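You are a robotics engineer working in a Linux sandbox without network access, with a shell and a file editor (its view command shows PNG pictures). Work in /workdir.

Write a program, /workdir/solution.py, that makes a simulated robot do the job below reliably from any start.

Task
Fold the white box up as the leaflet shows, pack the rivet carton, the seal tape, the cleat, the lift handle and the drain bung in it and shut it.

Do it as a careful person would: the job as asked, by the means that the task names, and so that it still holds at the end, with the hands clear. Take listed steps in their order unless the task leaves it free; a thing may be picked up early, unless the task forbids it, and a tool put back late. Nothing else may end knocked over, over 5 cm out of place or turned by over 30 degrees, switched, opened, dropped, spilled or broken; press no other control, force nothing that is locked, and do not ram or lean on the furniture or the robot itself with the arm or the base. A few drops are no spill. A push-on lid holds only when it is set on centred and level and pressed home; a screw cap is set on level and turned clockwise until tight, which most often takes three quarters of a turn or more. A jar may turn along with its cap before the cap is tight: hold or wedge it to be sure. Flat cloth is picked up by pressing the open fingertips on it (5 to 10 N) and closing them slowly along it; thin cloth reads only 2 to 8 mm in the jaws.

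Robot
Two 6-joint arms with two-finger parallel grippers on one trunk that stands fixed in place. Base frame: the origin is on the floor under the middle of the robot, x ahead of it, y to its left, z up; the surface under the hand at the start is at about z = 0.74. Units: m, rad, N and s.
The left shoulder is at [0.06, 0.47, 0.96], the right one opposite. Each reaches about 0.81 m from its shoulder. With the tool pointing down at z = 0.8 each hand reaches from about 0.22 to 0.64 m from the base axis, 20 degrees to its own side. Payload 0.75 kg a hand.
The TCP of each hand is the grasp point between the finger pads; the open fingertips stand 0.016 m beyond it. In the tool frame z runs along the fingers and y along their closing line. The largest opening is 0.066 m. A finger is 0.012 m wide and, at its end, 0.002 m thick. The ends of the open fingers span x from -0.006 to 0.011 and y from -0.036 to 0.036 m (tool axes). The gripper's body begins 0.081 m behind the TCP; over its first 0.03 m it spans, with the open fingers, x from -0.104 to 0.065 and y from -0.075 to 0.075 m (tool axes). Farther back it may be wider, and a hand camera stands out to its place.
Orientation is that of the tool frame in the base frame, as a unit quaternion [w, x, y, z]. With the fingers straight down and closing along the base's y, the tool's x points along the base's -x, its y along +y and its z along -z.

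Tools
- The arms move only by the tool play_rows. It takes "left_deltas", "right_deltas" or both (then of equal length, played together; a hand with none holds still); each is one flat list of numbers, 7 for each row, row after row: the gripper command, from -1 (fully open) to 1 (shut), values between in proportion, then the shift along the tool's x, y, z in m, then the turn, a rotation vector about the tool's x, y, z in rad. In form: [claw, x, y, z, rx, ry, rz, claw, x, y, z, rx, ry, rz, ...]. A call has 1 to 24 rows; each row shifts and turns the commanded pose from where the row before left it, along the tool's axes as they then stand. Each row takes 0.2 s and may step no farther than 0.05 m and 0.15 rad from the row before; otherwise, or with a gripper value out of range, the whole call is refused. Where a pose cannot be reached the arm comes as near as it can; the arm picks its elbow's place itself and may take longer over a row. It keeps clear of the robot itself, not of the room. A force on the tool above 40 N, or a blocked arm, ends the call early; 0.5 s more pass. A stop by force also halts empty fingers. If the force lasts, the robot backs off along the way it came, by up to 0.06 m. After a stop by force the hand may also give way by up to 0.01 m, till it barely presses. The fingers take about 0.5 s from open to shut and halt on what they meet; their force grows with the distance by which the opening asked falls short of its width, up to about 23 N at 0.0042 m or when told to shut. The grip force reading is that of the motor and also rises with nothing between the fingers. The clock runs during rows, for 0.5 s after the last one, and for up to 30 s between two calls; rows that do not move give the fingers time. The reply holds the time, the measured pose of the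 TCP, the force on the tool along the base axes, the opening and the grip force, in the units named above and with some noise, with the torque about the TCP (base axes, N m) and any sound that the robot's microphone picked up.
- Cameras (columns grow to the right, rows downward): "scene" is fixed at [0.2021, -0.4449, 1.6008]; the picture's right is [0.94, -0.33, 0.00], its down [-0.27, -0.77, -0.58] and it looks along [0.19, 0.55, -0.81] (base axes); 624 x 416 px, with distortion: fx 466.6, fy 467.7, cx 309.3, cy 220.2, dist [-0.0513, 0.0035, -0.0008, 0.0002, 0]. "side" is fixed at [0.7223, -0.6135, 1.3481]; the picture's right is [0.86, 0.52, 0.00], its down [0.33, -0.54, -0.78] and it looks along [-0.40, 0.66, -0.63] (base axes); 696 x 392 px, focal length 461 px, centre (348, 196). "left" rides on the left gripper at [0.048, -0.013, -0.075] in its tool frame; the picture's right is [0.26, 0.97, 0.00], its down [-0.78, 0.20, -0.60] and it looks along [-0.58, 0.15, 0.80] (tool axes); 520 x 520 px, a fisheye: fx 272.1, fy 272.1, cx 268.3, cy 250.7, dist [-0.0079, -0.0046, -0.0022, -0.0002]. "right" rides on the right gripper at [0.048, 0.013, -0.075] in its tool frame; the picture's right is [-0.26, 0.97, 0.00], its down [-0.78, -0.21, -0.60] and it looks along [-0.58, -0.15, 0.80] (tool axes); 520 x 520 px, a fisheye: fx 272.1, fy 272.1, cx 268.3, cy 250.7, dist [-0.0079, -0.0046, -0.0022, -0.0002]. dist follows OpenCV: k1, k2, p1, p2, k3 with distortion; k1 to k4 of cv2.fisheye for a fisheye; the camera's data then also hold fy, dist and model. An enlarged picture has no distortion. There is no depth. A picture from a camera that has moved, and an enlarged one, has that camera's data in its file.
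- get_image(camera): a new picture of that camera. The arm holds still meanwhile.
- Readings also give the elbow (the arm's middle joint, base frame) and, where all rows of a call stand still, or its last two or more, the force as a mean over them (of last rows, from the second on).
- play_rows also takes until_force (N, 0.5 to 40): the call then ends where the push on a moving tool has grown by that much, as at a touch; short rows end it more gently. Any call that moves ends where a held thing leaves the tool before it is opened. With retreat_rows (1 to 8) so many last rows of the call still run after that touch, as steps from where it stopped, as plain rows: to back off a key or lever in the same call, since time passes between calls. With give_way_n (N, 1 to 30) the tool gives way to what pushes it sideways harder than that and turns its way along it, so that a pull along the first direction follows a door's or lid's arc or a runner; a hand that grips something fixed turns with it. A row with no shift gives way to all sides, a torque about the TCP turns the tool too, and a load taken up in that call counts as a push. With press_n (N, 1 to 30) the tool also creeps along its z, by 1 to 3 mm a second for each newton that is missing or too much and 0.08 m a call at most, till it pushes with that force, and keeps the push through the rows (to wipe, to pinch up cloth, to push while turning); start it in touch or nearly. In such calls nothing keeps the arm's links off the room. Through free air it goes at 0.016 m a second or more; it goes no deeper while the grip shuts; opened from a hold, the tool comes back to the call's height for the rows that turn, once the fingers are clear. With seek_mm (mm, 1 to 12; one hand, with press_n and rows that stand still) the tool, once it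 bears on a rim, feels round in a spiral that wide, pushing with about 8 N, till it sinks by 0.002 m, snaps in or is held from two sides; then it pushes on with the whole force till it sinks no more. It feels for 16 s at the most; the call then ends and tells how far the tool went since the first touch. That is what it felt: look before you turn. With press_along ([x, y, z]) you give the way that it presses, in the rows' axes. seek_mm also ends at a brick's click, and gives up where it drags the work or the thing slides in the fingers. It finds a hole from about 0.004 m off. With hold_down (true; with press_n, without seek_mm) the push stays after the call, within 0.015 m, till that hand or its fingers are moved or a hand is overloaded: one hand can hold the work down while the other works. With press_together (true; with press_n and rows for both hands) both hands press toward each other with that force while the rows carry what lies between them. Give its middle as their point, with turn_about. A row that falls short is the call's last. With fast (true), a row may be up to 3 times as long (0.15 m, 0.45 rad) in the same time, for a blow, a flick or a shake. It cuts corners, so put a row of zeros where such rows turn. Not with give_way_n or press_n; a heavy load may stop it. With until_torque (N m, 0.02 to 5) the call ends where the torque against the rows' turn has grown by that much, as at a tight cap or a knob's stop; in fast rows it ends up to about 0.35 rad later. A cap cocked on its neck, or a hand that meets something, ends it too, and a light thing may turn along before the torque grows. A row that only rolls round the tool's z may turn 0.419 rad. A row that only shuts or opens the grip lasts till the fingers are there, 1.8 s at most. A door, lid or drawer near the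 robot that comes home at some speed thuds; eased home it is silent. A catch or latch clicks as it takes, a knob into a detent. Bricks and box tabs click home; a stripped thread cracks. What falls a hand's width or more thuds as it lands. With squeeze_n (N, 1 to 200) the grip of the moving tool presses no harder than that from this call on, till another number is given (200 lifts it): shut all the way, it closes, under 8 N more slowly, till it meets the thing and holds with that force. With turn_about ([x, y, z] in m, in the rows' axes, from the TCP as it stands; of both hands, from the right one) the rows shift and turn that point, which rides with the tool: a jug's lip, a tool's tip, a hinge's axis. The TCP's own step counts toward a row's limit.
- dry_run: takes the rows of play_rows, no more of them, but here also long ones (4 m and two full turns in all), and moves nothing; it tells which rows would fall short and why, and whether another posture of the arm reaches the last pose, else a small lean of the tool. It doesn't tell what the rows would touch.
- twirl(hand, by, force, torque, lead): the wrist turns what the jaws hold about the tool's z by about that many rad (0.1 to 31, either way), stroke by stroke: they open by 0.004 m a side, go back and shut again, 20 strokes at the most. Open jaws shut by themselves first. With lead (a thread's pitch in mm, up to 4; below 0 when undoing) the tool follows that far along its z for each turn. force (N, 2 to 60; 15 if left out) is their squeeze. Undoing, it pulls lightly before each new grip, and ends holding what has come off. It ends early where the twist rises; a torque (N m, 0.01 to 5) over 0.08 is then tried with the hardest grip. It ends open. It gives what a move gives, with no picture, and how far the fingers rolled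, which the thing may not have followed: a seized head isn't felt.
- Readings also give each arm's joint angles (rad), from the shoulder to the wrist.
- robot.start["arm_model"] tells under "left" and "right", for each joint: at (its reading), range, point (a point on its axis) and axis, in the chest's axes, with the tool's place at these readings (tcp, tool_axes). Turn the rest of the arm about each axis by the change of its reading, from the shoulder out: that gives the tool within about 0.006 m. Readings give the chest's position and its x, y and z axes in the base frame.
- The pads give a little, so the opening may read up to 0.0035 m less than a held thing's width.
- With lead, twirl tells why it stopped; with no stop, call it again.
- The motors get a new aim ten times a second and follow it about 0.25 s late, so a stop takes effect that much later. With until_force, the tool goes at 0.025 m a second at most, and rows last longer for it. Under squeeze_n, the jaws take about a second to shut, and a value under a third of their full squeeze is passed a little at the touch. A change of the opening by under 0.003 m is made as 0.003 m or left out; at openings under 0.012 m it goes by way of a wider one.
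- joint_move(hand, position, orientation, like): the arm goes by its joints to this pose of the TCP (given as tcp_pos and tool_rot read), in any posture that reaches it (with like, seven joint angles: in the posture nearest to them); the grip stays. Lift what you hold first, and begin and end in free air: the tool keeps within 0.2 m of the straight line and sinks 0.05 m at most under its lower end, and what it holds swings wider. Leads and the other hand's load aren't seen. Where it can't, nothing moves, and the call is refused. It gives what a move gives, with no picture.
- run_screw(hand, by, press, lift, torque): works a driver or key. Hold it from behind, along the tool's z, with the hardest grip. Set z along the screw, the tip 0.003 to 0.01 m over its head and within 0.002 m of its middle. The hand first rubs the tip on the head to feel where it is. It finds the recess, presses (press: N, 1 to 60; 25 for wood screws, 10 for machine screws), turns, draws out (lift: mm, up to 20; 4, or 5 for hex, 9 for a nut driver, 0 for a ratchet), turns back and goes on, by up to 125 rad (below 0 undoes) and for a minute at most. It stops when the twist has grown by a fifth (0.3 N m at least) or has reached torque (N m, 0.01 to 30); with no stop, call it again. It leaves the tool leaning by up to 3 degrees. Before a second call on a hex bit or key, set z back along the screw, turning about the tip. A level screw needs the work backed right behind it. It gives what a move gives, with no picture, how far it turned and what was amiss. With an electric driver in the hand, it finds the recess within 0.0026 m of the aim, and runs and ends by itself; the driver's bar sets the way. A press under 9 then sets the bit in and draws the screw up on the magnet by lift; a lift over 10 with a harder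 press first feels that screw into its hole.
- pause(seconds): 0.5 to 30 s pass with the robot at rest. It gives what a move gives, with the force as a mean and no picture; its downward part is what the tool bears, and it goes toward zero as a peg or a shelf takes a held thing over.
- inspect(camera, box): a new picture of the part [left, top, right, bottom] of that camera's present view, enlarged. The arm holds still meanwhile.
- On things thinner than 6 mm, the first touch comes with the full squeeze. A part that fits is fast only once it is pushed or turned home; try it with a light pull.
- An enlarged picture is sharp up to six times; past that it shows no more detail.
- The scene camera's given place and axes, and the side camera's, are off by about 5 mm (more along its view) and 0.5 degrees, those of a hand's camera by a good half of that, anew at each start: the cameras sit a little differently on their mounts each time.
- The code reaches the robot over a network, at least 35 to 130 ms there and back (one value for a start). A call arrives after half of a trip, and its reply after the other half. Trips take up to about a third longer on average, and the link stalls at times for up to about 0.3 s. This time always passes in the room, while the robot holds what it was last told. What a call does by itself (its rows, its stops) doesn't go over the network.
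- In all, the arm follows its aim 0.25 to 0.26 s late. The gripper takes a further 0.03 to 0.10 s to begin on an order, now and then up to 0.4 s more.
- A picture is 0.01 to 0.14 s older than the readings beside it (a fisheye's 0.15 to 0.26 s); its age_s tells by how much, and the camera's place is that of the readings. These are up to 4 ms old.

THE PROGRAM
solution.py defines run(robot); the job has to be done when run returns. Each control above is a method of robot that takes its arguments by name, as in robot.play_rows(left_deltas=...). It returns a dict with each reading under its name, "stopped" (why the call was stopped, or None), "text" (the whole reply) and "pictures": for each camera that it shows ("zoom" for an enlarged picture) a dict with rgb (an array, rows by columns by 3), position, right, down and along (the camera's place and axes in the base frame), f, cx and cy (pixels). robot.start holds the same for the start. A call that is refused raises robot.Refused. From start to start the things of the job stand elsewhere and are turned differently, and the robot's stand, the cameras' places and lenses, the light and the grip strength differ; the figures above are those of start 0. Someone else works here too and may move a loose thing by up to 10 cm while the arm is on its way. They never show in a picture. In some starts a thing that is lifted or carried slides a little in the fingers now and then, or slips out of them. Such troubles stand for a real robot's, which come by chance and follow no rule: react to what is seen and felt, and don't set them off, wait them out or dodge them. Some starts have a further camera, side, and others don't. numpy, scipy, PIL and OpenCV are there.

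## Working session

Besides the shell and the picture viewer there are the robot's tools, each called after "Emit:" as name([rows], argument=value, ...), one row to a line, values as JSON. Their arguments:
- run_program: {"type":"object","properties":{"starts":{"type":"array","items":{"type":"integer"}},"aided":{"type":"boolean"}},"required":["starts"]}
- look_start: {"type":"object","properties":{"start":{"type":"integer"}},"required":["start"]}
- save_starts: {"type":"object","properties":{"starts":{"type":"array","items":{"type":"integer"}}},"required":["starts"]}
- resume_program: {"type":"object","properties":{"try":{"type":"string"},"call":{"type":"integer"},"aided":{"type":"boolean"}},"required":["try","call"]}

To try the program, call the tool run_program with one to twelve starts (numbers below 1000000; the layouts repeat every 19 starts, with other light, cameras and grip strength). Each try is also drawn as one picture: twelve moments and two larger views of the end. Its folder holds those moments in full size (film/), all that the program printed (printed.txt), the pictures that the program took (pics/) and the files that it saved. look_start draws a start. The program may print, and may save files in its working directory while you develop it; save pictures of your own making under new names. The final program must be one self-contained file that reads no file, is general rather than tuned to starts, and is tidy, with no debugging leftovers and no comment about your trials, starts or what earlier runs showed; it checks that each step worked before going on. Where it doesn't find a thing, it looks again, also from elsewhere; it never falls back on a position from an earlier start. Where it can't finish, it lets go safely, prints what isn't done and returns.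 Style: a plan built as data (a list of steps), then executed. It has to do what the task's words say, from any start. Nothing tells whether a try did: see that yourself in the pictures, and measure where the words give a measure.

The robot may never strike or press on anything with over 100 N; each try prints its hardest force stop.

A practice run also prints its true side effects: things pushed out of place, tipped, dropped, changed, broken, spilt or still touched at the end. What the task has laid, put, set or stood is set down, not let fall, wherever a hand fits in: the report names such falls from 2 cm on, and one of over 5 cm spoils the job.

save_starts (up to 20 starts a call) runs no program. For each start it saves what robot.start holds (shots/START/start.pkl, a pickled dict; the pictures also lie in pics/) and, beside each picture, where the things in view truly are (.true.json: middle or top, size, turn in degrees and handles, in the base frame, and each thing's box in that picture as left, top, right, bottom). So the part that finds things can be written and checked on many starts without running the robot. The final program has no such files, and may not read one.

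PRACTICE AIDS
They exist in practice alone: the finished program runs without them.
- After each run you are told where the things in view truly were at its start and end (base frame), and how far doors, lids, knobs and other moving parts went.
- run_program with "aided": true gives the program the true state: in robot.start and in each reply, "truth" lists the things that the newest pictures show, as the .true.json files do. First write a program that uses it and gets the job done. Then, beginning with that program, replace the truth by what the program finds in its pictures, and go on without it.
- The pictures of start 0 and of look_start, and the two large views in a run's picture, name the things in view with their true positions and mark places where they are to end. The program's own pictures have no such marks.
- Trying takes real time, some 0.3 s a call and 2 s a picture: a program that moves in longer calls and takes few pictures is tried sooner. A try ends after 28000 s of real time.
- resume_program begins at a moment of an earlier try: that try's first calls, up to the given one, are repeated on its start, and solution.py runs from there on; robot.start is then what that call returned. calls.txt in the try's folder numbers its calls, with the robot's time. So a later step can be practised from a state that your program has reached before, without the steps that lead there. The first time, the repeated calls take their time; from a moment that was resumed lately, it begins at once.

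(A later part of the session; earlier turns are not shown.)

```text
truly, at the start (base frame, m): white box middle [0.436, 0.242, 0.741], turned 36.0 degrees; rivet carton middle [0.559, 0.044, 0.75], turned -89.0 degrees; white box inside top [0.435, 0.244, 0.743], turned 36.0 degrees; seal tape middle [0.622, -0.07, 0.749], turned -14.0 degrees; cleat middle [0.489, -0.026, 0.749], turned 74.0 degrees; lift handle middle [0.269, 0.052, 0.75], turned -88.0 degrees; drain bung middle [0.295, -0.041, 0.75], turned -7.0 degrees; white box left side middle [0.334, 0.168, 0.741], turned to 0.0 degrees (shut 90.0, open 0.0); white box left back ear middle [0.275, 0.249, 0.741], turned to 0.0 degrees (shut 90.0, open 0.0); white box back wall middle [0.376, 0.324, 0.741], turned to -0.0 degrees (shut 90.0, open 0.0); white box left front ear middle [0.395, 0.085, 0.741], turned to -0.0 degrees (shut 90.0, open 0.0); white box front wall middle [0.496, 0.161, 0.741], turned to -0.0 degrees (shut 90.0, open 0.0); white box wall top middle [0.512, 0.138, 0.741], turned to -0.0 degrees (shut 90.0, open 0.0); white box inner wall middle [0.528, 0.116, 0.741], turned to -0.0 degrees (shut 90.0, open 0.0); white box left lid wing middle [0.224, 0.335, 0.741], turned to 0.0 degrees (shut 90.0, open 0.0); white box lid middle [0.319, 0.401, 0.741], turned to 0.0 degrees (shut 90.0, open 0.0)
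truly, at the end (base frame, m): white box middle [0.446, 0.24, 0.742], turned 39.0 degrees; rivet carton middle [0.559, 0.044, 0.75], turned -89.0 degrees; white box inside top [0.445, 0.242, 0.743], turned 39.0 degrees; seal tape middle [0.622, -0.07, 0.749], turned -14.0 degrees; cleat middle [0.489, -0.026, 0.749], turned 74.0 degrees; lift handle middle [0.269, 0.052, 0.75], turned -88.0 degrees; drain bung middle [0.295, -0.041, 0.75], turned -7.0 degrees; horn rocker middle [0.37, -0.398, 0.759], turned -92.0 degrees; lamp rocker middle [0.37, -0.342, 0.759], turned -88.0 degrees; lamp rocker middle [0.37, -0.286, 0.759], turned -94.0 degrees; white box lid flap middle [0.264, 0.465, 0.742], turned to 0.0 degrees (shut 90.0, open 0.0); white box lid middle [0.322, 0.394, 0.741], turned to 0.0 degrees (shut 90.0, open 0.0); white box left lid wing middle [0.23, 0.323, 0.742], turned to 0.1 degrees (shut 90.0, open 0.0); main switch grip middle [0.455, -0.388, 0.756], turned -96.0 degrees; lamp rocker middle [0.37, -0.23, 0.759], turned -87.0 degrees; power outlet barrel middle [0.455, -0.32, 0.76], turned -90.0 degrees
truly, parts that move: white box left side turns from 90 (shut) to 0 (open) degrees: 0 at the start, 0 to 0 on the way, 0 at the end; white box left back ear turns from 90 (shut) to 0 (open) degrees: 0 at the start, 0 to 0 on the way, 0 at the end; white box back wall turns from 90 (shut) to 0 (open) degrees: -0 at the start, -0.1 to -0 on the way, 0 at the end; white box left front ear turns from 90 (shut) to 0 (open) degrees: -0 at the start, -0 to -0 on the way, 0 at the end; white box front wall turns from 90 (shut) to 0 (open) degrees: -0 at the start, -0 to -0 on the way, -0 at the end; white box wall top turns from 90 (shut) to 0 (open) degrees: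 -0 at the start, -0 to -0 on the way, -0 at the end; white box inner wall turns from 90 (shut) to 0 (open) degrees: -0 at the start, -0 to -0 on the way, 0 at the end; white box left lid wing turns from 90 (shut) to 0 (open) degrees: 0 at the start, 0 to 0.1 on the way, 0.1 at the end
Done: find the blank and the things
Could not fold the far side up: no room (right deck).
Not done: fold the far side up; fold the near side up; fold the near back ear in; fold the far back ear in; fold the far front ear in; fold the near front ear in; raise the front wall; roll the inner wall over; press the tabs home; lift the lid off the table; fold the far wing; crease the far wing; fold the near wing; crease the near wing; fold the flap; bring the tray near the things; pack the rivet carton; pack the seal tape; pack the cleat; pack the lift handle; pack the drain bung; shut the lid; take the hands away

start 394: the program ran to its end; ended at 924 s after 532 calls; force stops 0; side effects: none; picture: runs/136_start394/film.png
truly, at the start (base frame, m): white box middle [0.423, 0.274, 0.741], turned -19.0 degrees; rivet carton middle [0.64, 0.09, 0.75], turned 65.0 degrees; white box inside top [0.423, 0.276, 0.743], turned -19.0 degrees; seal tape middle [0.5, 0.009, 0.749], turned 42.0 degrees; cleat middle [0.401, -0.061, 0.749], turned -170.0 degrees; lift handle middle [0.431, -0.177, 0.75], turned 175.0 degrees; drain bung middle [0.539, -0.12, 0.75], turned -26.0 degrees; white box left front ear middle [0.271, 0.218, 0.741], turned to -0.0 degrees (shut 90.0, open 0.0); white box front wall middle [0.39, 0.178, 0.741], turned to -0.0 degrees (shut 90.0, open 0.0); white box left side middle [0.303, 0.315, 0.741], turned to 0.0 degrees (shut 90.0, open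 0.0); white box wall top middle [0.382, 0.152, 0.741], turned to -0.0 degrees (shut 90.0, open 0.0); white box inner wall middle [0.373, 0.126, 0.741], turned to -0.0 degrees (shut 90.0, open 0.0); lamp rocker middle [0.42, -0.23, 0.759], turned -87.0 degrees; white box left back ear middle [0.336, 0.41, 0.741], turned to 0.0 degrees (shut 90.0, open 0.0); white box back wall middle [0.455, 0.37, 0.741], turned to -0.0 degrees (shut 90.0, open 0.0); white box right front ear middle [0.51, 0.137, 0.741], turned to -0.0 degrees (shut 90.0, open 0.0)
truly, at the end (base frame, m): white box middle [0.343, 0.097, 0.741], turned -11.0 degrees; rivet carton middle [0.37, 0.096, 0.753], turned 80.0 degrees; white box inside top [0.343, 0.099, 0.743], turned -11.0 degrees; seal tape middle [0.312, 0.077, 0.752], turned 45.0 degrees; drain bung middle [0.323, 0.132, 0.753], turned 79.0 degrees; horn rocker middle [0.42, -0.398, 0.759], turned -92.0 degrees; lamp rocker middle [0.42, -0.342, 0.759], turned -88.0 degrees; lamp rocker middle [0.42, -0.286, 0.759], turned -94.0 degrees; lamp rocker middle [0.42, -0.23, 0.759], turned -87.0 degrees; main switch grip middle [0.505, -0.388, 0.756], turned -96.0 degrees; white box left back ear middle [0.284, 0.183, 0.766], turned to 89.4 degrees (shut 90.0, open 0.0); power outlet barrel middle [0.505, -0.32, 0.76], turned -90.0 degrees; white box back wall middle [0.357, 0.173, 0.766], turned to 87.5 degrees (shut 90.0, open 0.0); voltmeter middle [0.505, -0.245, 0.754], turned -86.0 degrees; white box left lid wing middle [0.25, 0.119, 0.77], turned to 94.1 degrees (shut 90.0, open 0.0); white box left side middle [0.243, 0.116, 0.766], turned to 89.7 degrees (shut 90.0, open 0.0)
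truly, parts that move: white box left front ear turns from 90 (shut) to 0 (open) degrees: -0 at the start, -29.9 to 154.6 on the way, 89.6 at the end; white box front wall turns from 90 (shut) to 0 (open) degrees: -0 at the start, -1.6 to 90.7 on the way, 89.4 at the end; white box left side turns from 90 (shut) to 0 (open) degrees: 0 at the start, 0 to 149.1 on the way, 89.7 at the end; white box wall top turns from 90 (shut) to 0 (open) degrees: -0 at the start, -0.1 to 97.4 on the way, 90.6 at the end; white box inner wall turns from 90 (shut) to 0 (open) degrees: -0 at the start, -0 to 109.3 on the way, 88.6 at the end; white box left back ear turns from 90 (shut) to 0 (open) degrees: 0 at the start, -30.3 to 154.7 on the way, 89.4 at the end; white box back wall turns from 90 (shut) to 0 (open) degrees: -0 at the start, -1 to 90.5 on the way, 87.5 at the end; white box right front ear turns from 90 (shut) to 0 (open) degrees: -0 at the start, -21.9 to 153.8 on the way, 89.6 at the end
Done: find the blank and the things
Done: fold the far side up
Done: fold the near side up
Done: fold the near back ear in
Done: fold the far back ear in
Done: fold the far front ear in
Done: fold the near front ear in
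Done: raise the front wall
Done: roll the inner wall over
Done: press the tabs home
Done: lift the lid off the table
Done: fold the far wing
Done: crease the far wing
Done: fold the near wing
Done: crease the near wing
Done: fold the flap
Done: bring the tray near the things
Done: pack the rivet carton
Done: pack the seal tape
Done: pack the cleat
Done: pack the lift handle
Done: pack the drain bung
Done: shut the lid
Done: take the hands away

start 395: the program ran to its end; ended at 978 s after 551 calls; force stops 0; side effects: none; picture: runs/136_start395/film.png
truly, at the start (base frame, m): white box middle [0.329, 0.251, 0.741], turned 28.0 degrees; rivet carton middle [0.441, -0.058, 0.75], turned -123.0 degrees; white box inside top [0.328, 0.252, 0.743], turned 28.0 degrees; seal tape middle [0.401, -0.154, 0.749], turned -178.0 degrees; cleat middle [0.583, -0.077, 0.749], turned 124.0 degrees; lift handle middle [0.28, -0.141, 0.75], turned -32.0 degrees; drain bung middle [0.281, -0.037, 0.75], turned 15.0 degrees; white box front wall middle [0.376, 0.161, 0.741], turned to -0.0 degrees (shut 90.0, open 0.0); white box wall top middle [0.389, 0.136, 0.741], turned to -0.0 degrees (shut 90.0, open 0.0); white box right side middle [0.44, 0.31, 0.741], turned to 0.0 degrees (shut 90.0, open 0.0); white box inner wall middle [0.401, 0.112, 0.741], turned to -0.0 degrees (shut 90.0, open 0.0); white box back wall middle [0.281, 0.34, 0.741], turned to -0.0 degrees (shut 90.0, open 0.0); white box left side middle [0.217, 0.192, 0.741], turned to 0.0 degrees (shut 90.0, open 0.0); white box right front ear middle [0.488, 0.219, 0.741], turned to -0.0 degrees (shut 90.0, open 0.0); white box left front ear middle [0.265, 0.101, 0.741], turned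 to -0.0 degrees (shut 90.0, open 0.0); white box right back ear middle [0.393, 0.399, 0.741], turned to 0.0 degrees (shut 90.0, open 0.0)
truly, at the end (base frame, m): white box middle [0.345, 0.099, 0.741], turned -10.0 degrees; rivet carton middle [0.376, 0.094, 0.753], turned -98.0 degrees; white box inside top [0.346, 0.101, 0.743], turned -10.0 degrees; seal tape middle [0.326, 0.082, 0.752], turned -134.0 degrees; cleat middle [0.284, 0.11, 0.752], turned 80.0 degrees; lift handle middle [0.412, 0.09, 0.753], turned -99.0 degrees; drain bung middle [0.328, 0.134, 0.753], turned 80.0 degrees; lamp rocker middle [0.32, -0.392, 0.759], turned -88.0 degrees; horn rocker middle [0.32, -0.448, 0.759], turned -92.0 degrees; lamp rocker middle [0.32, -0.336, 0.759], turned -94.0 degrees; lamp rocker middle [0.32, -0.28, 0.759], turned -87.0 degrees; power outlet barrel middle [0.405, -0.37, 0.76], turned -90.0 degrees; main switch grip middle [0.405, -0.438, 0.756], turned -96.0 degrees; voltmeter middle [0.405, -0.295, 0.754], turned -86.0 degrees; cube relay middle [0.48, -0.371, 0.758], turned -93.0 degrees; cube relay middle [0.48, -0.305, 0.758], turned -85.0 degrees
truly, parts that move: white box front wall turns from 90 (shut) to 0 (open) degrees: -0 at the start, -2 to 90.5 on the way, 89.4 at the end; white box wall top turns from 90 (shut) to 0 (open) degrees: -0 at the start, -0.1 to 97.5 on the way, 87.3 at the end; white box right side turns from 90 (shut) to 0 (open) degrees: 0 at the start, 0 to 151.8 on the way, 89.9 at the end; white box inner wall turns from 90 (shut) to 0 (open) degrees: -0 at the start, -0 to 109.5 on the way, 91.9 at the end; white box back wall turns from 90 (shut) to 0 (open) degrees: -0 at the start, -1 to 90.5 on the way,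 87.5 at the end; white box left side turns from 90 (shut) to 0 (open) degrees: 0 at the start, 0 to 150.1 on the way, 89.7 at the end; white box right front ear turns from 90 (shut) to 0 (open) degrees: -0 at the start, -40 to 151.2 on the way, 89.6 at the end; white box left front ear turns from 90 (shut) to 0 (open) degrees: -0 at the start, -33.7 to 153.3 on the way, 89.6 at the end
Done: find the blank and the things
Done: fold the far side up
Done: fold the near side up
Done: fold the near back ear in
Done: fold the far back ear in
Done: fold the far front ear in
Done: fold the near front ear in
Done: raise the front wall
Done: roll the inner wall over
Done: press the tabs home
Done: lift the lid off the table
Done: fold the far wing
Done: crease the far wing
Done: fold the near wing
Done: crease the near wing
Done: fold the flap
Done: bring the tray near the things
Done: pack the rivet carton
Done: pack the seal tape
Done: pack the cleat
Done: pack the lift handle
Done: pack the drain bung
Done: shut the lid
Done: take the hands away

start 421: the program ran to its end; ended at 1016 s after 558 calls; force stops 0; side effects: none; picture: runs/136_start421/film.png
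truly, at the start (base frame, m): white box middle [0.336, 0.142, 0.741], turned 24.0 degrees; rivet carton middle [0.4, -0.235, 0.75], turned 0.0 degrees; white box inside top [0.336, 0.144, 0.743], turned 24.0 degrees; seal tape middle [0.334, -0.148, 0.749], turned 163.0 degrees; cleat middle [0.498, -0.054, 0.749], turned -15.0 degrees; lift handle middle [0.548, -0.193, 0.75], turned 118.0 degrees; drain bung middle [0.45, -0.172, 0.75], turned -18.0 degrees; lamp rocker middle [0.32, -0.28, 0.759], turned -87.0 degrees; voltmeter middle [0.405, -0.295, 0.754], turned -86.0 degrees; lamp rocker middle [0.32, -0.336, 0.759], turned -94.0 degrees; cube relay middle [0.48, -0.305, 0.758], turned -85.0 degrees; power outlet barrel middle [0.405, -0.37, 0.76], turned -90.0 degrees; white box front wall middle [0.378, 0.05, 0.741], turned to -0.0 degrees (shut 90.0, open 0.0); white box back wall middle [0.295, 0.235, 0.741], turned to -0.0 degrees (shut 90.0, open 0.0); lamp rocker middle [0.32, -0.392, 0.759], turned -88.0 degrees; white box left side middle [0.221, 0.09, 0.741], turned to 0.0 degrees (shut 90.0, open 0.0)
truly, at the end (base frame, m): white box middle [0.335, 0.075, 0.741], turned -2.0 degrees; rivet carton middle [0.362, 0.07, 0.753], turned -91.0 degrees; white box inside top [0.335, 0.077, 0.743], turned -2.0 degrees; seal tape middle [0.311, 0.051, 0.752], turned -42.0 degrees; cleat middle [0.27, 0.077, 0.752], turned 90.0 degrees; lift handle middle [0.403, 0.075, 0.753], turned 88.0 degrees; drain bung middle [0.314, 0.103, 0.753], turned 88.0 degrees; lamp rocker middle [0.32, -0.392, 0.759], turned -88.0 degrees; horn rocker middle [0.32, -0.448, 0.759], turned -92.0 degrees; lamp rocker middle [0.32, -0.336, 0.759], turned -94.0 degrees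; lamp rocker middle [0.32, -0.28, 0.759], turned -87.0 degrees; power outlet barrel middle [0.405, -0.37, 0.76], turned -90.0 degrees; main switch grip middle [0.405, -0.438, 0.756], turned -96.0 degrees; voltmeter middle [0.405, -0.295, 0.754], turned -86.0 degrees; cube relay middle [0.48, -0.371, 0.758], turned -93.0 degrees; cube relay middle [0.48, -0.305, 0.758], turned -85.0 degrees
truly, parts that move: white box front wall turns from 90 (shut) to 0 (open) degrees: -0 at the start, -2.4 to 91 on the way, 89.4 at the end; white box back wall turns from 90 (shut) to 0 (open) degrees: -0 at the start, -1 to 90.5 on the way, 87.5 at the end; white box left side turns from 90 (shut) to 0 (open) degrees: 0 at the start, 0 to 146.4 on the way, 89.4 at the end; white box lid flap turns from 90 (shut) to 0 (open) degrees: 0 at the start, -11 to 117.2 on the way, 86.2 at the end; white box lid turns from 90 (shut) to 0 (open) degrees: 0 at the start, -6.5 to 93.4 on the way, 93.4 at the end; white box right back ear turns from 90 (shut) to 0 (open) degrees: 0 at the start, -43.3 to 153.5 on the way, 90.1 at the end; white box right side turns from 90 (shut) to 0 (open) degrees: 0 at the start, 0 to 152.7 on the way, 89.9 at the end; white box right lid wing turns from 90 (shut) to 0 (open) degrees: 0 at the start, -0.5 to 165.8 on the way, 94.6 at the end
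Done: find the blank and the things
Done: fold the far side up
Done: fold the near side up
Done: fold the near back ear in
Done: fold the far back ear in
Done: fold the far front ear in
Done: fold the near front ear in
Done: raise the front wall
Done: roll the inner wall over
Done: press the tabs home
Done: lift the lid off the table
Done: fold the far wing
Done: crease the far wing
Done: fold the near wing
Done: crease the near wing
Done: fold the flap
Done: bring the tray near the things
Done: pack the rivet carton
Done: pack the seal tape
Done: pack the cleat
Done: pack the lift handle
Done: pack the drain bung
Done: shut the lid
Done: take the hands away
```

```bash
cd /workdir && sed -n '/    def slide(self/,/    def drag/p;/    def fold_side/,/    def span_side/p;/    def past_deck/,/    def settle/p;/    def roomiest/,/    def wait/p' solution.py; sed -n '/^def front_pins/,/^def wall_pinch/p' solution.py; sed -n 40,129p runs/136_start391/calls.txt | awk '{printf "%s:%s ", $1, substr($4,1,1)}'; python3 dev/mk.py x5
```

```text
    def past_deck(self, hand, goal):
        """The goal, moved ahead as far as it takes to clear the robot's deck."""
        return goal.but([max(-self.rooms(**{hand: goal})[hand + " deck"], 0), 0, 0])

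    def way(self, hand, a, b):
        """Goals from a to b along which the joints turn evenly, and the height changes evenly."""
        qa, qb = self.joints_for(hand, a), self.joints_for(hand, b)
        n = 1 + int(max(np.linalg.norm(b.p - a.p) / 0.033, np.linalg.norm((qb - qa)[3:]) / 0.12))
        tips = [self.cal.tool(hand, qa + (qb - qa) * k / n) @ TIP for k in range(1, n)]
        return [Goal([*t[:2, 3], z], t[:3, :3], b.gap) for t, z in zip(tips, np.linspace(a.p[2], b.p[2], n + 1)[1:])] + [b]

    def detour(self, hand, a, b):
        """The way for a hand with a load, bowed towards the robot till both clear what stands on the table."""
        way, load = self.way(hand, a, b), np.array([[*rz(k * np.pi / 6) @ [0.06, 0, -0.015], 0] for k in range(12)])

        def bowed(by):
            return [self.past_deck(hand, g.but([-by * np.sin(np.pi * k / len(way)), 0, 0])) for k, g in enumerate(way[:-1], 1)]

        def cost(by):
            return 0.02 * by - sum(min(0, self.room(**{hand: g}), self.ground.room(load + [*g.p, 0])) for g in bowed(by))

        return bowed(min(np.linspace(0, 0.5, 8) * np.linalg.norm(b.p - a.p), key=cost)) + [b]

    def travel(self, hand, goal, clear, below=0.0, squeeze=200):
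        """Go up, over what is in the way (the balls clear, by below more) and down to a goal in free air."""
        start, other = self.goal[hand].but(push=(0, 0, 0)), OTHER[hand]
        best = (-1, None)
        for height in TABLE + below + np.array([0.05, 0.09, 0.13, 0.18, 0.24]):
            a, b = (self.past_deck(hand, g.but(UP * max(height - g.p[2], 0))) for g in (start, goal))
            way = self.way(hand, a, b)
            room = min(self.room(**{hand: way[::2], other: self.goal[other]}), min(
                min(apart(body(hand, self.joints_for(hand, g), OPEN), clear) - 0.025, g.p[2] - TABLE - 0.03) - below
                for g in way[::2]))
            if room > best[0] + 0.002:
                best = room, [a] + way + [goal]
            if room > 0.004:
                break
        self.move(speed=0.2, rest=1, squeeze=squeeze, **{hand: best[1]})
        self.learn_trim(hand)

    def settle(self, hand, within=0.001, axes=(1, 1, 1), tries=4, squeeze=200):
    def roomiest(self, options, enough=0.005):
        """The first of the options (paths by hand) that has room enough, else the one with most."""
        best = (-1, None)
        for paths in options:
            best = max(best, (self.room(**paths), paths), key=first)
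            if best[0] > enough:
                break
        return best[1]

    def wait(self, seconds):
    def slide(self, way, length, force):
        """Slide the flat blank with both hands pressing on it, as far as they have room; it follows them only in part."""
        rig = self.rig
        for count in (6, 4, 3):
            pads = {h: rig.roomiest({h: [pad(box, h, u, v, tilt, skew) for box in way[:count]]} for v in vs for skew in (0, -20, 20)
                                    for tilt in (20, 32, 44) for u in (0, -60, 70))[h]
                    for h, vs in zip(HANDS, ((150, 40), (-155, -100)))}
            if rig.room(**pads) > -0.002:
                break
        self.press(**{h: pads[h][0] for h in HANDS})
        for h in HANDS:
            rig.learn_fingers(h)
        drag = {h: force * unit(pads[h][-1].p - pads[h][0].p) for h in HANDS}
        rig.move(speed=0.14, **{h: [g.but(0.08 * (g.p - pads[h][0].p), push=g.push + drag[h]) for g in pads[h][1:]] for h in HANDS})
        self.box = way[count // 2]
        self.lift(*HANDS, by=0.08)
        self.watch(*HANDS, shift=0.025 + 0.55 * length)

    def drag(self, way, sides):
    def fold_side(self, s):
        name = SIDES[s]
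        for roll_up in (self.pinch_ear, self.span_side):
            if self.box[name] < 3:
                roll_up(s)
                self.box[name] = 20
                self.go("left", side_push(self.box, s, 20, 20), 0.05)
                self.watch("left", shift=0.045, loose={name: (0, 40)})
        require(self.box[name] > 1, "the side did not come off the table")
        if self.box[name] < 14:
            self.wedge_side(s)
        if self.box[name] < 82:
            self.raise_side(s)

    def pinch_ear(self, s):
        """Roll the flat side up by its front ear, pinched by its edges."""
        rig = self.rig
        self.make_room(lambda box: [{"left": [ear_pinch(box, s, 105, -166, 50, 0)] + ear_roll(box, s, (25, 48))},
                                    side_hands(box, s)], rising=SIDES[s])
        self.go_alone("left", ear_pinch(self.box, s, 105, -166, 50, 0).but(UP * 0.014))
        self.watch("left")
        box, slit = self.box, (102.3, 103.4, 101.2)[self.attempt % 3]
        rig.move(speed=0.03, left=ear_pinch(box, s, 105, -164, 50, 0))
        rig.creep("left", [ear_pinch(box, s, slit, v, 50, 0) for v in (-158, -153, -149, -145, -141, -136, -130)])
        rig.move(speed=0.03, left=ear_pinch(box, s, slit, -129.5, 50))
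        rig.move(rest=1, left=ear_pinch(box, s, 104).but(gap=0.028))
        rig.move(speed=0.06, rest=3, left=ear_roll(box, s, [5], 8) + ear_roll(box, s, (12, 24, 36, 48), 17))
        rig.move(speed=0.06, rest=1, left=ear_roll(box, s, [38], 10) + ear_roll(box, s, [28])
                 + [ear_roll(box, s, [22])[0].but(gap=0.048)])

    def span_side(self, s):
def front_pins(box):
    """Ways for the right hand to hold the blank down by its flat front."""
    return [pin(box, -10, -100, 38, 80, 16), pin(box, -50, -165, 38, 85, 14), pin(box, 70, -165, 32, 80, 14, 0, 90)]


def side_hands(box, s):
    """Where the hands go while a side is pushed over."""
    return {"left": [side_push(box, s, 19, 10), side_push(box, s, 150)], "right": front_pins(box)[0]}


def wall_pinch(box, tilt, aside, gap):
40:p 41:p 42:p 43:p 44:p 45:p 46:p 47:p 48:p 49:p 50:p 51:p 52:p 53:p 54:g 55:p 56:g 57:i 58:g 59:g 60:i 61:p 62:p 63:p 64:p 65:p 66:p 67:p 68:p 69:p 70:p 71:p 72:p 73:g 74:p 75:g 76:i 77:g 78:g 79:i 80:p 81:p 82:p 83:p 84:p 85:p 86:p 87:p 88:p 89:p 90:p 91:p 92:p 93:p 94:g 95:p 96:g 97:i 98:g 99:g 100:i 101:p 102:p 103:p 104:p 105:p 106:p 107:p 108:p 109:p 110:p 111:p 112:p 113:p 114:g 115:p 116:g 117:i 118:g 119:g 120:i 121:p 122:p 123:p 124:p 125:p 126:p 127:p 128:p 129:p 
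```

Emit:
run_program(starts=[391], aided=true)

```text
start 391: the program ran to its end; ended at 138 s after 68 calls; force stops 0; side effects: kit box inner is still touched; kit box lid is still touched; picture: runs/137_start391/film.png
truly, at the start (base frame, m): white box middle [0.436, 0.242, 0.741], turned 36.0 degrees; rivet carton middle [0.559, 0.044, 0.75], turned -89.0 degrees; white box inside top [0.435, 0.244, 0.743], turned 36.0 degrees; seal tape middle [0.622, -0.07, 0.749], turned -14.0 degrees; cleat middle [0.489, -0.026, 0.749], turned 74.0 degrees; lift handle middle [0.269, 0.052, 0.75], turned -88.0 degrees; drain bung middle [0.295, -0.041, 0.75], turned -7.0 degrees; white box left side middle [0.334, 0.168, 0.741], turned to 0.0 degrees (shut 90.0, open 0.0); white box left back ear middle [0.275, 0.249, 0.741], turned to 0.0 degrees (shut 90.0, open 0.0); white box back wall middle [0.376, 0.324, 0.741], turned to -0.0 degrees (shut 90.0, open 0.0); white box left front ear middle [0.395, 0.085, 0.741], turned to -0.0 degrees (shut 90.0, open 0.0); white box front wall middle [0.496, 0.161, 0.741], turned to -0.0 degrees (shut 90.0, open 0.0); white box wall top middle [0.512, 0.138, 0.741], turned to -0.0 degrees (shut 90.0, open 0.0); white box inner wall middle [0.528, 0.116, 0.741], turned to -0.0 degrees (shut 90.0, open 0.0); white box left lid wing middle [0.224, 0.335, 0.741], turned to 0.0 degrees (shut 90.0, open 0.0); white box lid middle [0.319, 0.401, 0.741], turned to 0.0 degrees (shut 90.0, open 0.0)
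truly, at the end (base frame, m): white box middle [0.44, 0.242, 0.742], turned 37.0 degrees; rivet carton middle [0.559, 0.044, 0.75], turned -89.0 degrees; white box inside top [0.439, 0.244, 0.743], turned 37.0 degrees; seal tape middle [0.622, -0.07, 0.749], turned -14.0 degrees; cleat middle [0.489, -0.026, 0.749], turned 74.0 degrees; lift handle middle [0.269, 0.052, 0.75], turned -88.0 degrees; drain bung middle [0.295, -0.041, 0.75], turned -7.0 degrees; white box lid middle [0.323, 0.401, 0.741], turned to 0.0 degrees (shut 90.0, open 0.0); white box back wall middle [0.38, 0.324, 0.741], turned to -0.0 degrees (shut 90.0, open 0.0); white box inner wall middle [0.533, 0.116, 0.741], turned to 0.0 degrees (shut 90.0, open 0.0); white box wall top middle [0.517, 0.138, 0.741], turned to -0.0 degrees (shut 90.0, open 0.0); white box left front ear middle [0.4, 0.085, 0.742], turned to 0.0 degrees (shut 90.0, open 0.0); white box front wall middle [0.5, 0.161, 0.742], turned to -0.0 degrees (shut 90.0, open 0.0); white box left lid wing middle [0.228, 0.334, 0.742], turned to 0.1 degrees (shut 90.0, open 0.0); white box left back ear middle [0.279, 0.248, 0.742], turned to 0.0 degrees (shut 90.0, open 0.0); white box right lid wing middle [0.414, 0.472, 0.742], turned to 0.1 degrees (shut 90.0, open 0.0)
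truly, parts that move: white box left side turns from 90 (shut) to 0 (open) degrees: 0 at the start, 0 to 0 on the way, 0 at the end; white box left back ear turns from 90 (shut) to 0 (open) degrees: 0 at the start, 0 to 0 on the way, 0 at the end; white box back wall turns from 90 (shut) to 0 (open) degrees: -0 at the start, -0 to -0 on the way, -0 at the end; white box left front ear turns from 90 (shut) to 0 (open) degrees: -0 at the start, -0 to -0 on the way, 0 at the end; white box front wall turns from 90 (shut) to 0 (open) degrees: -0 at the start, -0 to -0 on the way, -0 at the end; white box wall top turns from 90 (shut) to 0 (open) degrees: -0 at the start, -0 to -0 on the way, -0 at the end; white box inner wall turns from 90 (shut) to 0 (open) degrees: -0 at the start, -0 to -0 on the way, 0 at the end; white box left lid wing turns from 90 (shut) to 0 (open) degrees: 0 at the start, 0 to 0.1 on the way, 0.1 at the end
```

```bash
cd /workdir && ls runs/137_start391 && cat runs/137_start391/out.txt | head -150
```

```text
calls.txt
film
film.png
log.pkl
out.txt
p002_scene.jpg
p003_side.jpg
p005_left.jpg
p007_left.jpg
p009_left.jpg
p011_left.jpg
p013_left.jpg
p015_left.jpg
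p017_left.jpg
p020_right.jpg
p022_right.jpg
p024_right.jpg
p026_right.jpg
p029_right.jpg
p031_right.jpg
p034_right.jpg
p036_right.jpg
p038_right.jpg
p048_scene.jpg
p055_left.jpg
p057_right.jpg
p058_scene.jpg
p059_right.jpg
p060_left.jpg
p061_side.jpg
p068_scene.jpg
pics
printed.txt
snap_39.pkl
snap_68.pkl
solution.py
    thing 39 rivet carton 0.91 off[-5 -3]1 tilt 0
    thing 39 seal tape 0.92 off[-7 -3]-11 tilt 0
    thing 39 cleat 0.59 off[-5 -3]0 tilt 0
    thing 39 lift handle 0.42 off[-272  345]1 tilt 0
    thing 39 drain bung 0.72 off[-4 -1]-0 tilt 11
== snap 39 find the blank and the things t=73.8
    place -118 > 4 [370. 253. -17.] ['7 left joints@0', '6 right joints@0']
   fingers -0.1 0.5
  ?? call 48 (-19, 'right deck', 4) fold_side>pinch_ear>make_room>slide
  TROUBLE 47 fold the far side up - no room (right deck) ['fold_side', 'pinch_ear', 'make_room', 'slide']
    pic 48 off[-4 -2]-1
    seen 61 1539/1722 far~-1 ffe~0 fbe~0 off[-4 -1]-1 far=0 fbe=0
    place -122 > 4 [370. 253. -17.] ['7 left joints@0', '6 right joints@0']
   fingers 0.1 0.6
  ?? call 68 (-19, 'right deck', 4) fold_side>pinch_ear>make_room>slide
  TROUBLE 67 fold the far side up - no room (right deck) ['fold_side', 'pinch_ear', 'make_room', 'slide']
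    pic 68 off[-4 -1]0
== snap 68 end t=137.5
```

```bash
cd /workdir && grep -n "def \|^class " dev/job.py dev/rig.py dev/moves.py dev/body.py | head -220; wc -l dev/*.py
```

```text
dev/job.py:17:class Job:
dev/job.py:18:    def __init__(self, robot):
dev/job.py:23:    def tour(self, hand, stations, origin=(0, 0)):
dev/job.py:32:    def survey(self):
dev/job.py:53:    def loose_things(self, but=None):
dev/job.py:56:    def note_things(self, overhead):
dev/job.py:62:    def pictures(self, hands, margin):
dev/job.py:69:    def watch(self, *hands, shift=0.012, loose=None):
dev/job.py:78:    def find_box(self, creases):
dev/job.py:91:    def local(self, hand):
dev/job.py:95:    def go(self, hand, goal, above=0.0):
dev/job.py:102:    def go_alone(self, hand, goal):
dev/job.py:106:    def park(self, *hands):
dev/job.py:111:    def press(self, **goals):
dev/job.py:117:    def hold(self, goal):
dev/job.py:121:    def lift(self, *hands, by=0.05):
dev/job.py:124:    def take(self, hand, goal, gap, thick=BOARD):
dev/job.py:132:    def let_go(self, hand, gap, back=0.04):
dev/job.py:137:    def hold_tray(self):
dev/job.py:144:    def leave_tray(self):
dev/job.py:149:    def best_place(self, paths, things, rising, needed, wanted=0.006):
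dev/job.py:155:        def merit(p, least):
dev/job.py:179:    def make_room(self, paths, things=(), rising=None, needed=-1):
dev/job.py:191:    def slide(self, way, length, force):
dev/job.py:210:    def drag(self, way, sides):
dev/job.py:223:    def fold_side(self, s):
dev/job.py:237:    def pinch_ear(self, s):
dev/job.py:254:    def span_side(self, s):
dev/job.py:269:    def wedge_side(self, s):
dev/job.py:284:    def raise_side(self, s):
dev/job.py:304:    def fold_ear(self, s, end):
dev/job.py:307:        def hands(box):
dev/job.py:324:    def raise_front(self):
dev/job.py:350:    def roll_front(self):
dev/job.py:371:    def pinch_front(self):
dev/job.py:391:    def lock_front(self):
dev/job.py:393:        def press_ridge(u, force):
dev/job.py:411:    def stand_lid(self):
dev/job.py:415:        def paths(box):
dev/job.py:440:    def fold_wing(self, s):
dev/job.py:444:        def path(box, count):
dev/job.py:460:    def crease_wing(self, s):
dev/job.py:464:        def path(box):
dev/job.py:483:    def fold_flap(self):
dev/job.py:487:        def path(box, count):
dev/job.py:505:    def ready_tray(self):
dev/job.py:511:    def seek_thing(self, thing, near=None):
dev/job.py:522:    def look_at(self, thing, near):
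dev/job.py:527:    def sight(self, thing, hand, near):
dev/job.py:533:    def pack(self, name):
dev/job.py:539:    def advance(self, thing):
dev/job.py:556:    def record(self, thing, t):
dev/job.py:562:    def shift(self, thing, hand, grip, place):
dev/job.py:569:        def held():
dev/job.py:572:        def lower(goal):
dev/job.py:612:    def shut_box(self):
dev/job.py:620:    def shut_lid(self):
dev/job.py:624:        def lid_angle():
dev/job.py:628:        def paths(box):
dev/job.py:672:    def stand_back(self):
dev/rig.py:10:def sag(hand, q):
dev/rig.py:19:def aim(z, y=None, x=None):
dev/rig.py:26:class Goal:
dev/rig.py:29:    def __init__(self, p, r, gap=None, push=(0, 0, 0)):
dev/rig.py:32:    def but(self, by=(0, 0, 0), **new):
dev/rig.py:35:    def towards(self, other, s):
dev/rig.py:40:class Trouble(Exception):
dev/rig.py:44:def require(condition, otherwise):
dev/rig.py:49:class Rig:
dev/rig.py:52:    def __init__(self, robot):
dev/rig.py:65:    def joints(self, hand):
dev/rig.py:68:    def tip(self, hand):
dev/rig.py:71:    def gap(self, hand):
dev/rig.py:74:    def here(self, hand):
dev/rig.py:78:    def miss(self, hand):
dev/rig.py:81:    def joints_for(self, hand, goal):
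dev/rig.py:84:    def rooms(self, **goals):
dev/rig.py:92:    def room(self, **paths):
dev/rig.py:101:    def row(self, hand, goal, last_q):
dev/rig.py:112:    def move(self, speed=0.1, rest=0, trims=None, squeeze=200, **paths):
dev/rig.py:141:    def past_deck(self, hand, goal):
dev/rig.py:145:    def way(self, hand, a, b):
dev/rig.py:152:    def detour(self, hand, a, b):
dev/rig.py:156:        def bowed(by):
dev/rig.py:159:        def cost(by):
dev/rig.py:164:    def travel(self, hand, goal, clear, below=0.0, squeeze=200):
dev/rig.py:181:    def settle(self, hand, within=0.001, axes=(1, 1, 1), tries=4, squeeze=200):
dev/rig.py:190:    def learn_trim(self, hand):
dev/rig.py:193:    def learn_fingers(self, hand):
dev/rig.py:198:    def creep(self, hand, goals):
dev/rig.py:203:    def look(self, name, at=None, radius=None):
dev/rig.py:217:    def place(self, view):
dev/rig.py:221:    def roomiest(self, options, enough=0.005):
dev/rig.py:230:    def wait(self, seconds):
dev/rig.py:234:    def stations(self, paths, speed):
dev/rig.py:245:    def guard(self, stations):
dev/moves.py:8:def lean(degrees, heading):
dev/moves.py:14:def level(heading):
dev/moves.py:18:def polar(radius, degrees):
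dev/moves.py:22:def at(box, place, z, camera, gap, push=(0, 0, 0), finger=None):
dev/moves.py:31:def resting(goal, force):
dev/moves.py:37:def pin(box, u, v, tilt, heading, force=10, gap=50, camera=180):
dev/moves.py:42:def ear_pinch(box, s, u=105.2, v=-130.5, gap=36, force=5):
dev/moves.py:47:def ear_roll(box, s, angles, force=5):
dev/moves.py:53:def side_span(box, s, gap, angle=0, force=0):
dev/moves.py:59:def side_wedge(box, s, angle, clear=0, inward=0, upward=0):
dev/moves.py:65:def side_push(box, s, angle, clear=0):
dev/moves.py:74:def swung(box, name, goal, degrees):
dev/moves.py:81:def wall_lift(box, angle, out=0, higher=0):
dev/moves.py:87:def wall_roll(box, angle, slack):
dev/moves.py:96:def grip(box, name, u, v, heading, camera, gap=0, above=0):
dev/moves.py:103:def ear_name(s, end):
dev/moves.py:107:def ear_turn(box, s, end, angles):
dev/moves.py:112:def front_pins(box):
dev/moves.py:117:def side_hands(box, s):
dev/moves.py:122:def wall_pinch(box, tilt, aside, gap):
dev/moves.py:128:def pitched(box, degrees):
dev/moves.py:135:def wall_grip(box, aside=28, gap=0):
dev/moves.py:140:def wing_turn(box, s, angles):
dev/moves.py:145:def flap_turn(box, poses):
dev/moves.py:151:def lid_lift(box, angle, clear=0):
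dev/moves.py:157:def lid_push(box, angle, reach, force=0):
dev/moves.py:164:def from_front(box, v, z):
dev/moves.py:169:def flap_push(box, lid, flap, clear=0):
dev/moves.py:175:def wing_pinch(box, s, steps, out=0):
dev/moves.py:186:def side_grip(box, s, tilt=0):
dev/moves.py:190:def floor_pin(box):
dev/moves.py:194:def roll_path(box):
dev/moves.py:206:def ridge_press(box, u, tilt, force):
dev/moves.py:210:def backed(goal, distance, gap=None):
dev/moves.py:215:def grasp(thing, t, turn, tilt, skew=0, short=0):
dev/moves.py:225:def before_grasp(thing, t, turn, tilt, *rest):
dev/moves.py:231:def slots(box, thing, turn):
dev/moves.py:237:def in_tray(box, t, margin=0.0):
dev/moves.py:241:def lid_raise(box):
dev/moves.py:250:def look_down(hand, p, tilt):
dev/moves.py:256:def bearing(hand, p):
dev/moves.py:261:def pad(box, hand, u, v, tilt, skew):
dev/moves.py:267:def slot_reach(box, hand, thing):
dev/body.py:7:def along_edges(corners, pairs, step):
dev/body.py:12:def frustum(a, b):
dev/body.py:26:def body(hand, q, gap):
dev/body.py:35:def apart(a, b):
dev/body.py:39:def off_deck(balls):
dev/body.py:44:def off_pedestal(hand, balls):
dev/body.py:50:def joint_room(q):
dev/body.py:55:def box_balls(box, step=0.03):
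dev/body.py:64:class Ground:
dev/body.py:68:    def __init__(self):
dev/body.py:73:    def grid(self):
dev/body.py:76:    def under(self, thing, margin):
dev/body.py:79:    def survey(self, overhead, box, things):
dev/body.py:96:    def mark(self, things):
dev/body.py:102:    def room(self, balls):
dev/body.py:111:def rooms(ground, arms):
dev/body.py:121:def tray_room(box, tool, gap, balls):
dev/body.py:132:def off_block(balls, t, middle, half):
    17 dev/all.py
   171 dev/base.py
   134 dev/body.py
    24 dev/body0.py
    27 dev/cal0.py
   117 dev/devtools.py
    35 dev/dry.py
    20 dev/e1.py
     5 dev/e10.py
    27 dev/e11.py
    12 dev/e12.py
    12 dev/e13.py
     4 dev/e14.py
    25 dev/e15.py
    25 dev/e15_works.py
    12 dev/e16.py
    20 dev/e2.py
    13 dev/e3.py
    16 dev/e4.py
    22 dev/e5.py
    16 dev/e6.py
    36 dev/e7.py
    30 dev/e8.py
    20 dev/e9.py
    26 dev/ed.py
    21 dev/evs.py
    23 dev/evsight.py
    20 dev/evt.py
    28 dev/evw.py
    14 dev/final.py
    16 dev/fing0.py
    46 dev/fing1.py
    57 dev/flatfit.py
    13 dev/geo0.py
    11 dev/inside.py
   706 dev/job.py
   311 dev/job_old.py
    18 dev/kin0.py
    14 dev/load.py
     6 dev/mk.py
    14 dev/mont.py
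    12 dev/moved.py
   268 dev/moves.py
    17 dev/off.py
    67 dev/packing.py
     5 dev/pinchpics.py
    11 dev/poses.py
    10 dev/q0.py
    21 dev/rect0.py
     9 dev/rewatch.py
   251 dev/rig.py
    12 dev/sag0.py
    32 dev/sag1.py
    16 dev/sag2.py
    13 dev/sag3.py
    35 dev/simple.py
    18 dev/t_top.py
    23 dev/t_vis.py
    31 dev/tail.py
   146 dev/things.py
     8 dev/tips.py
     8 dev/tscan.py
   476 dev/vision.py
    39 dev/vt.py
    18 dev/world.py
    21 dev/x1.py
    12 dev/x2.py
    32 dev/x3.py
    44 dev/x4.py
    17 dev/x5.py
    34 dev/x6.py
    28 dev/x7.py
  3918 total
```

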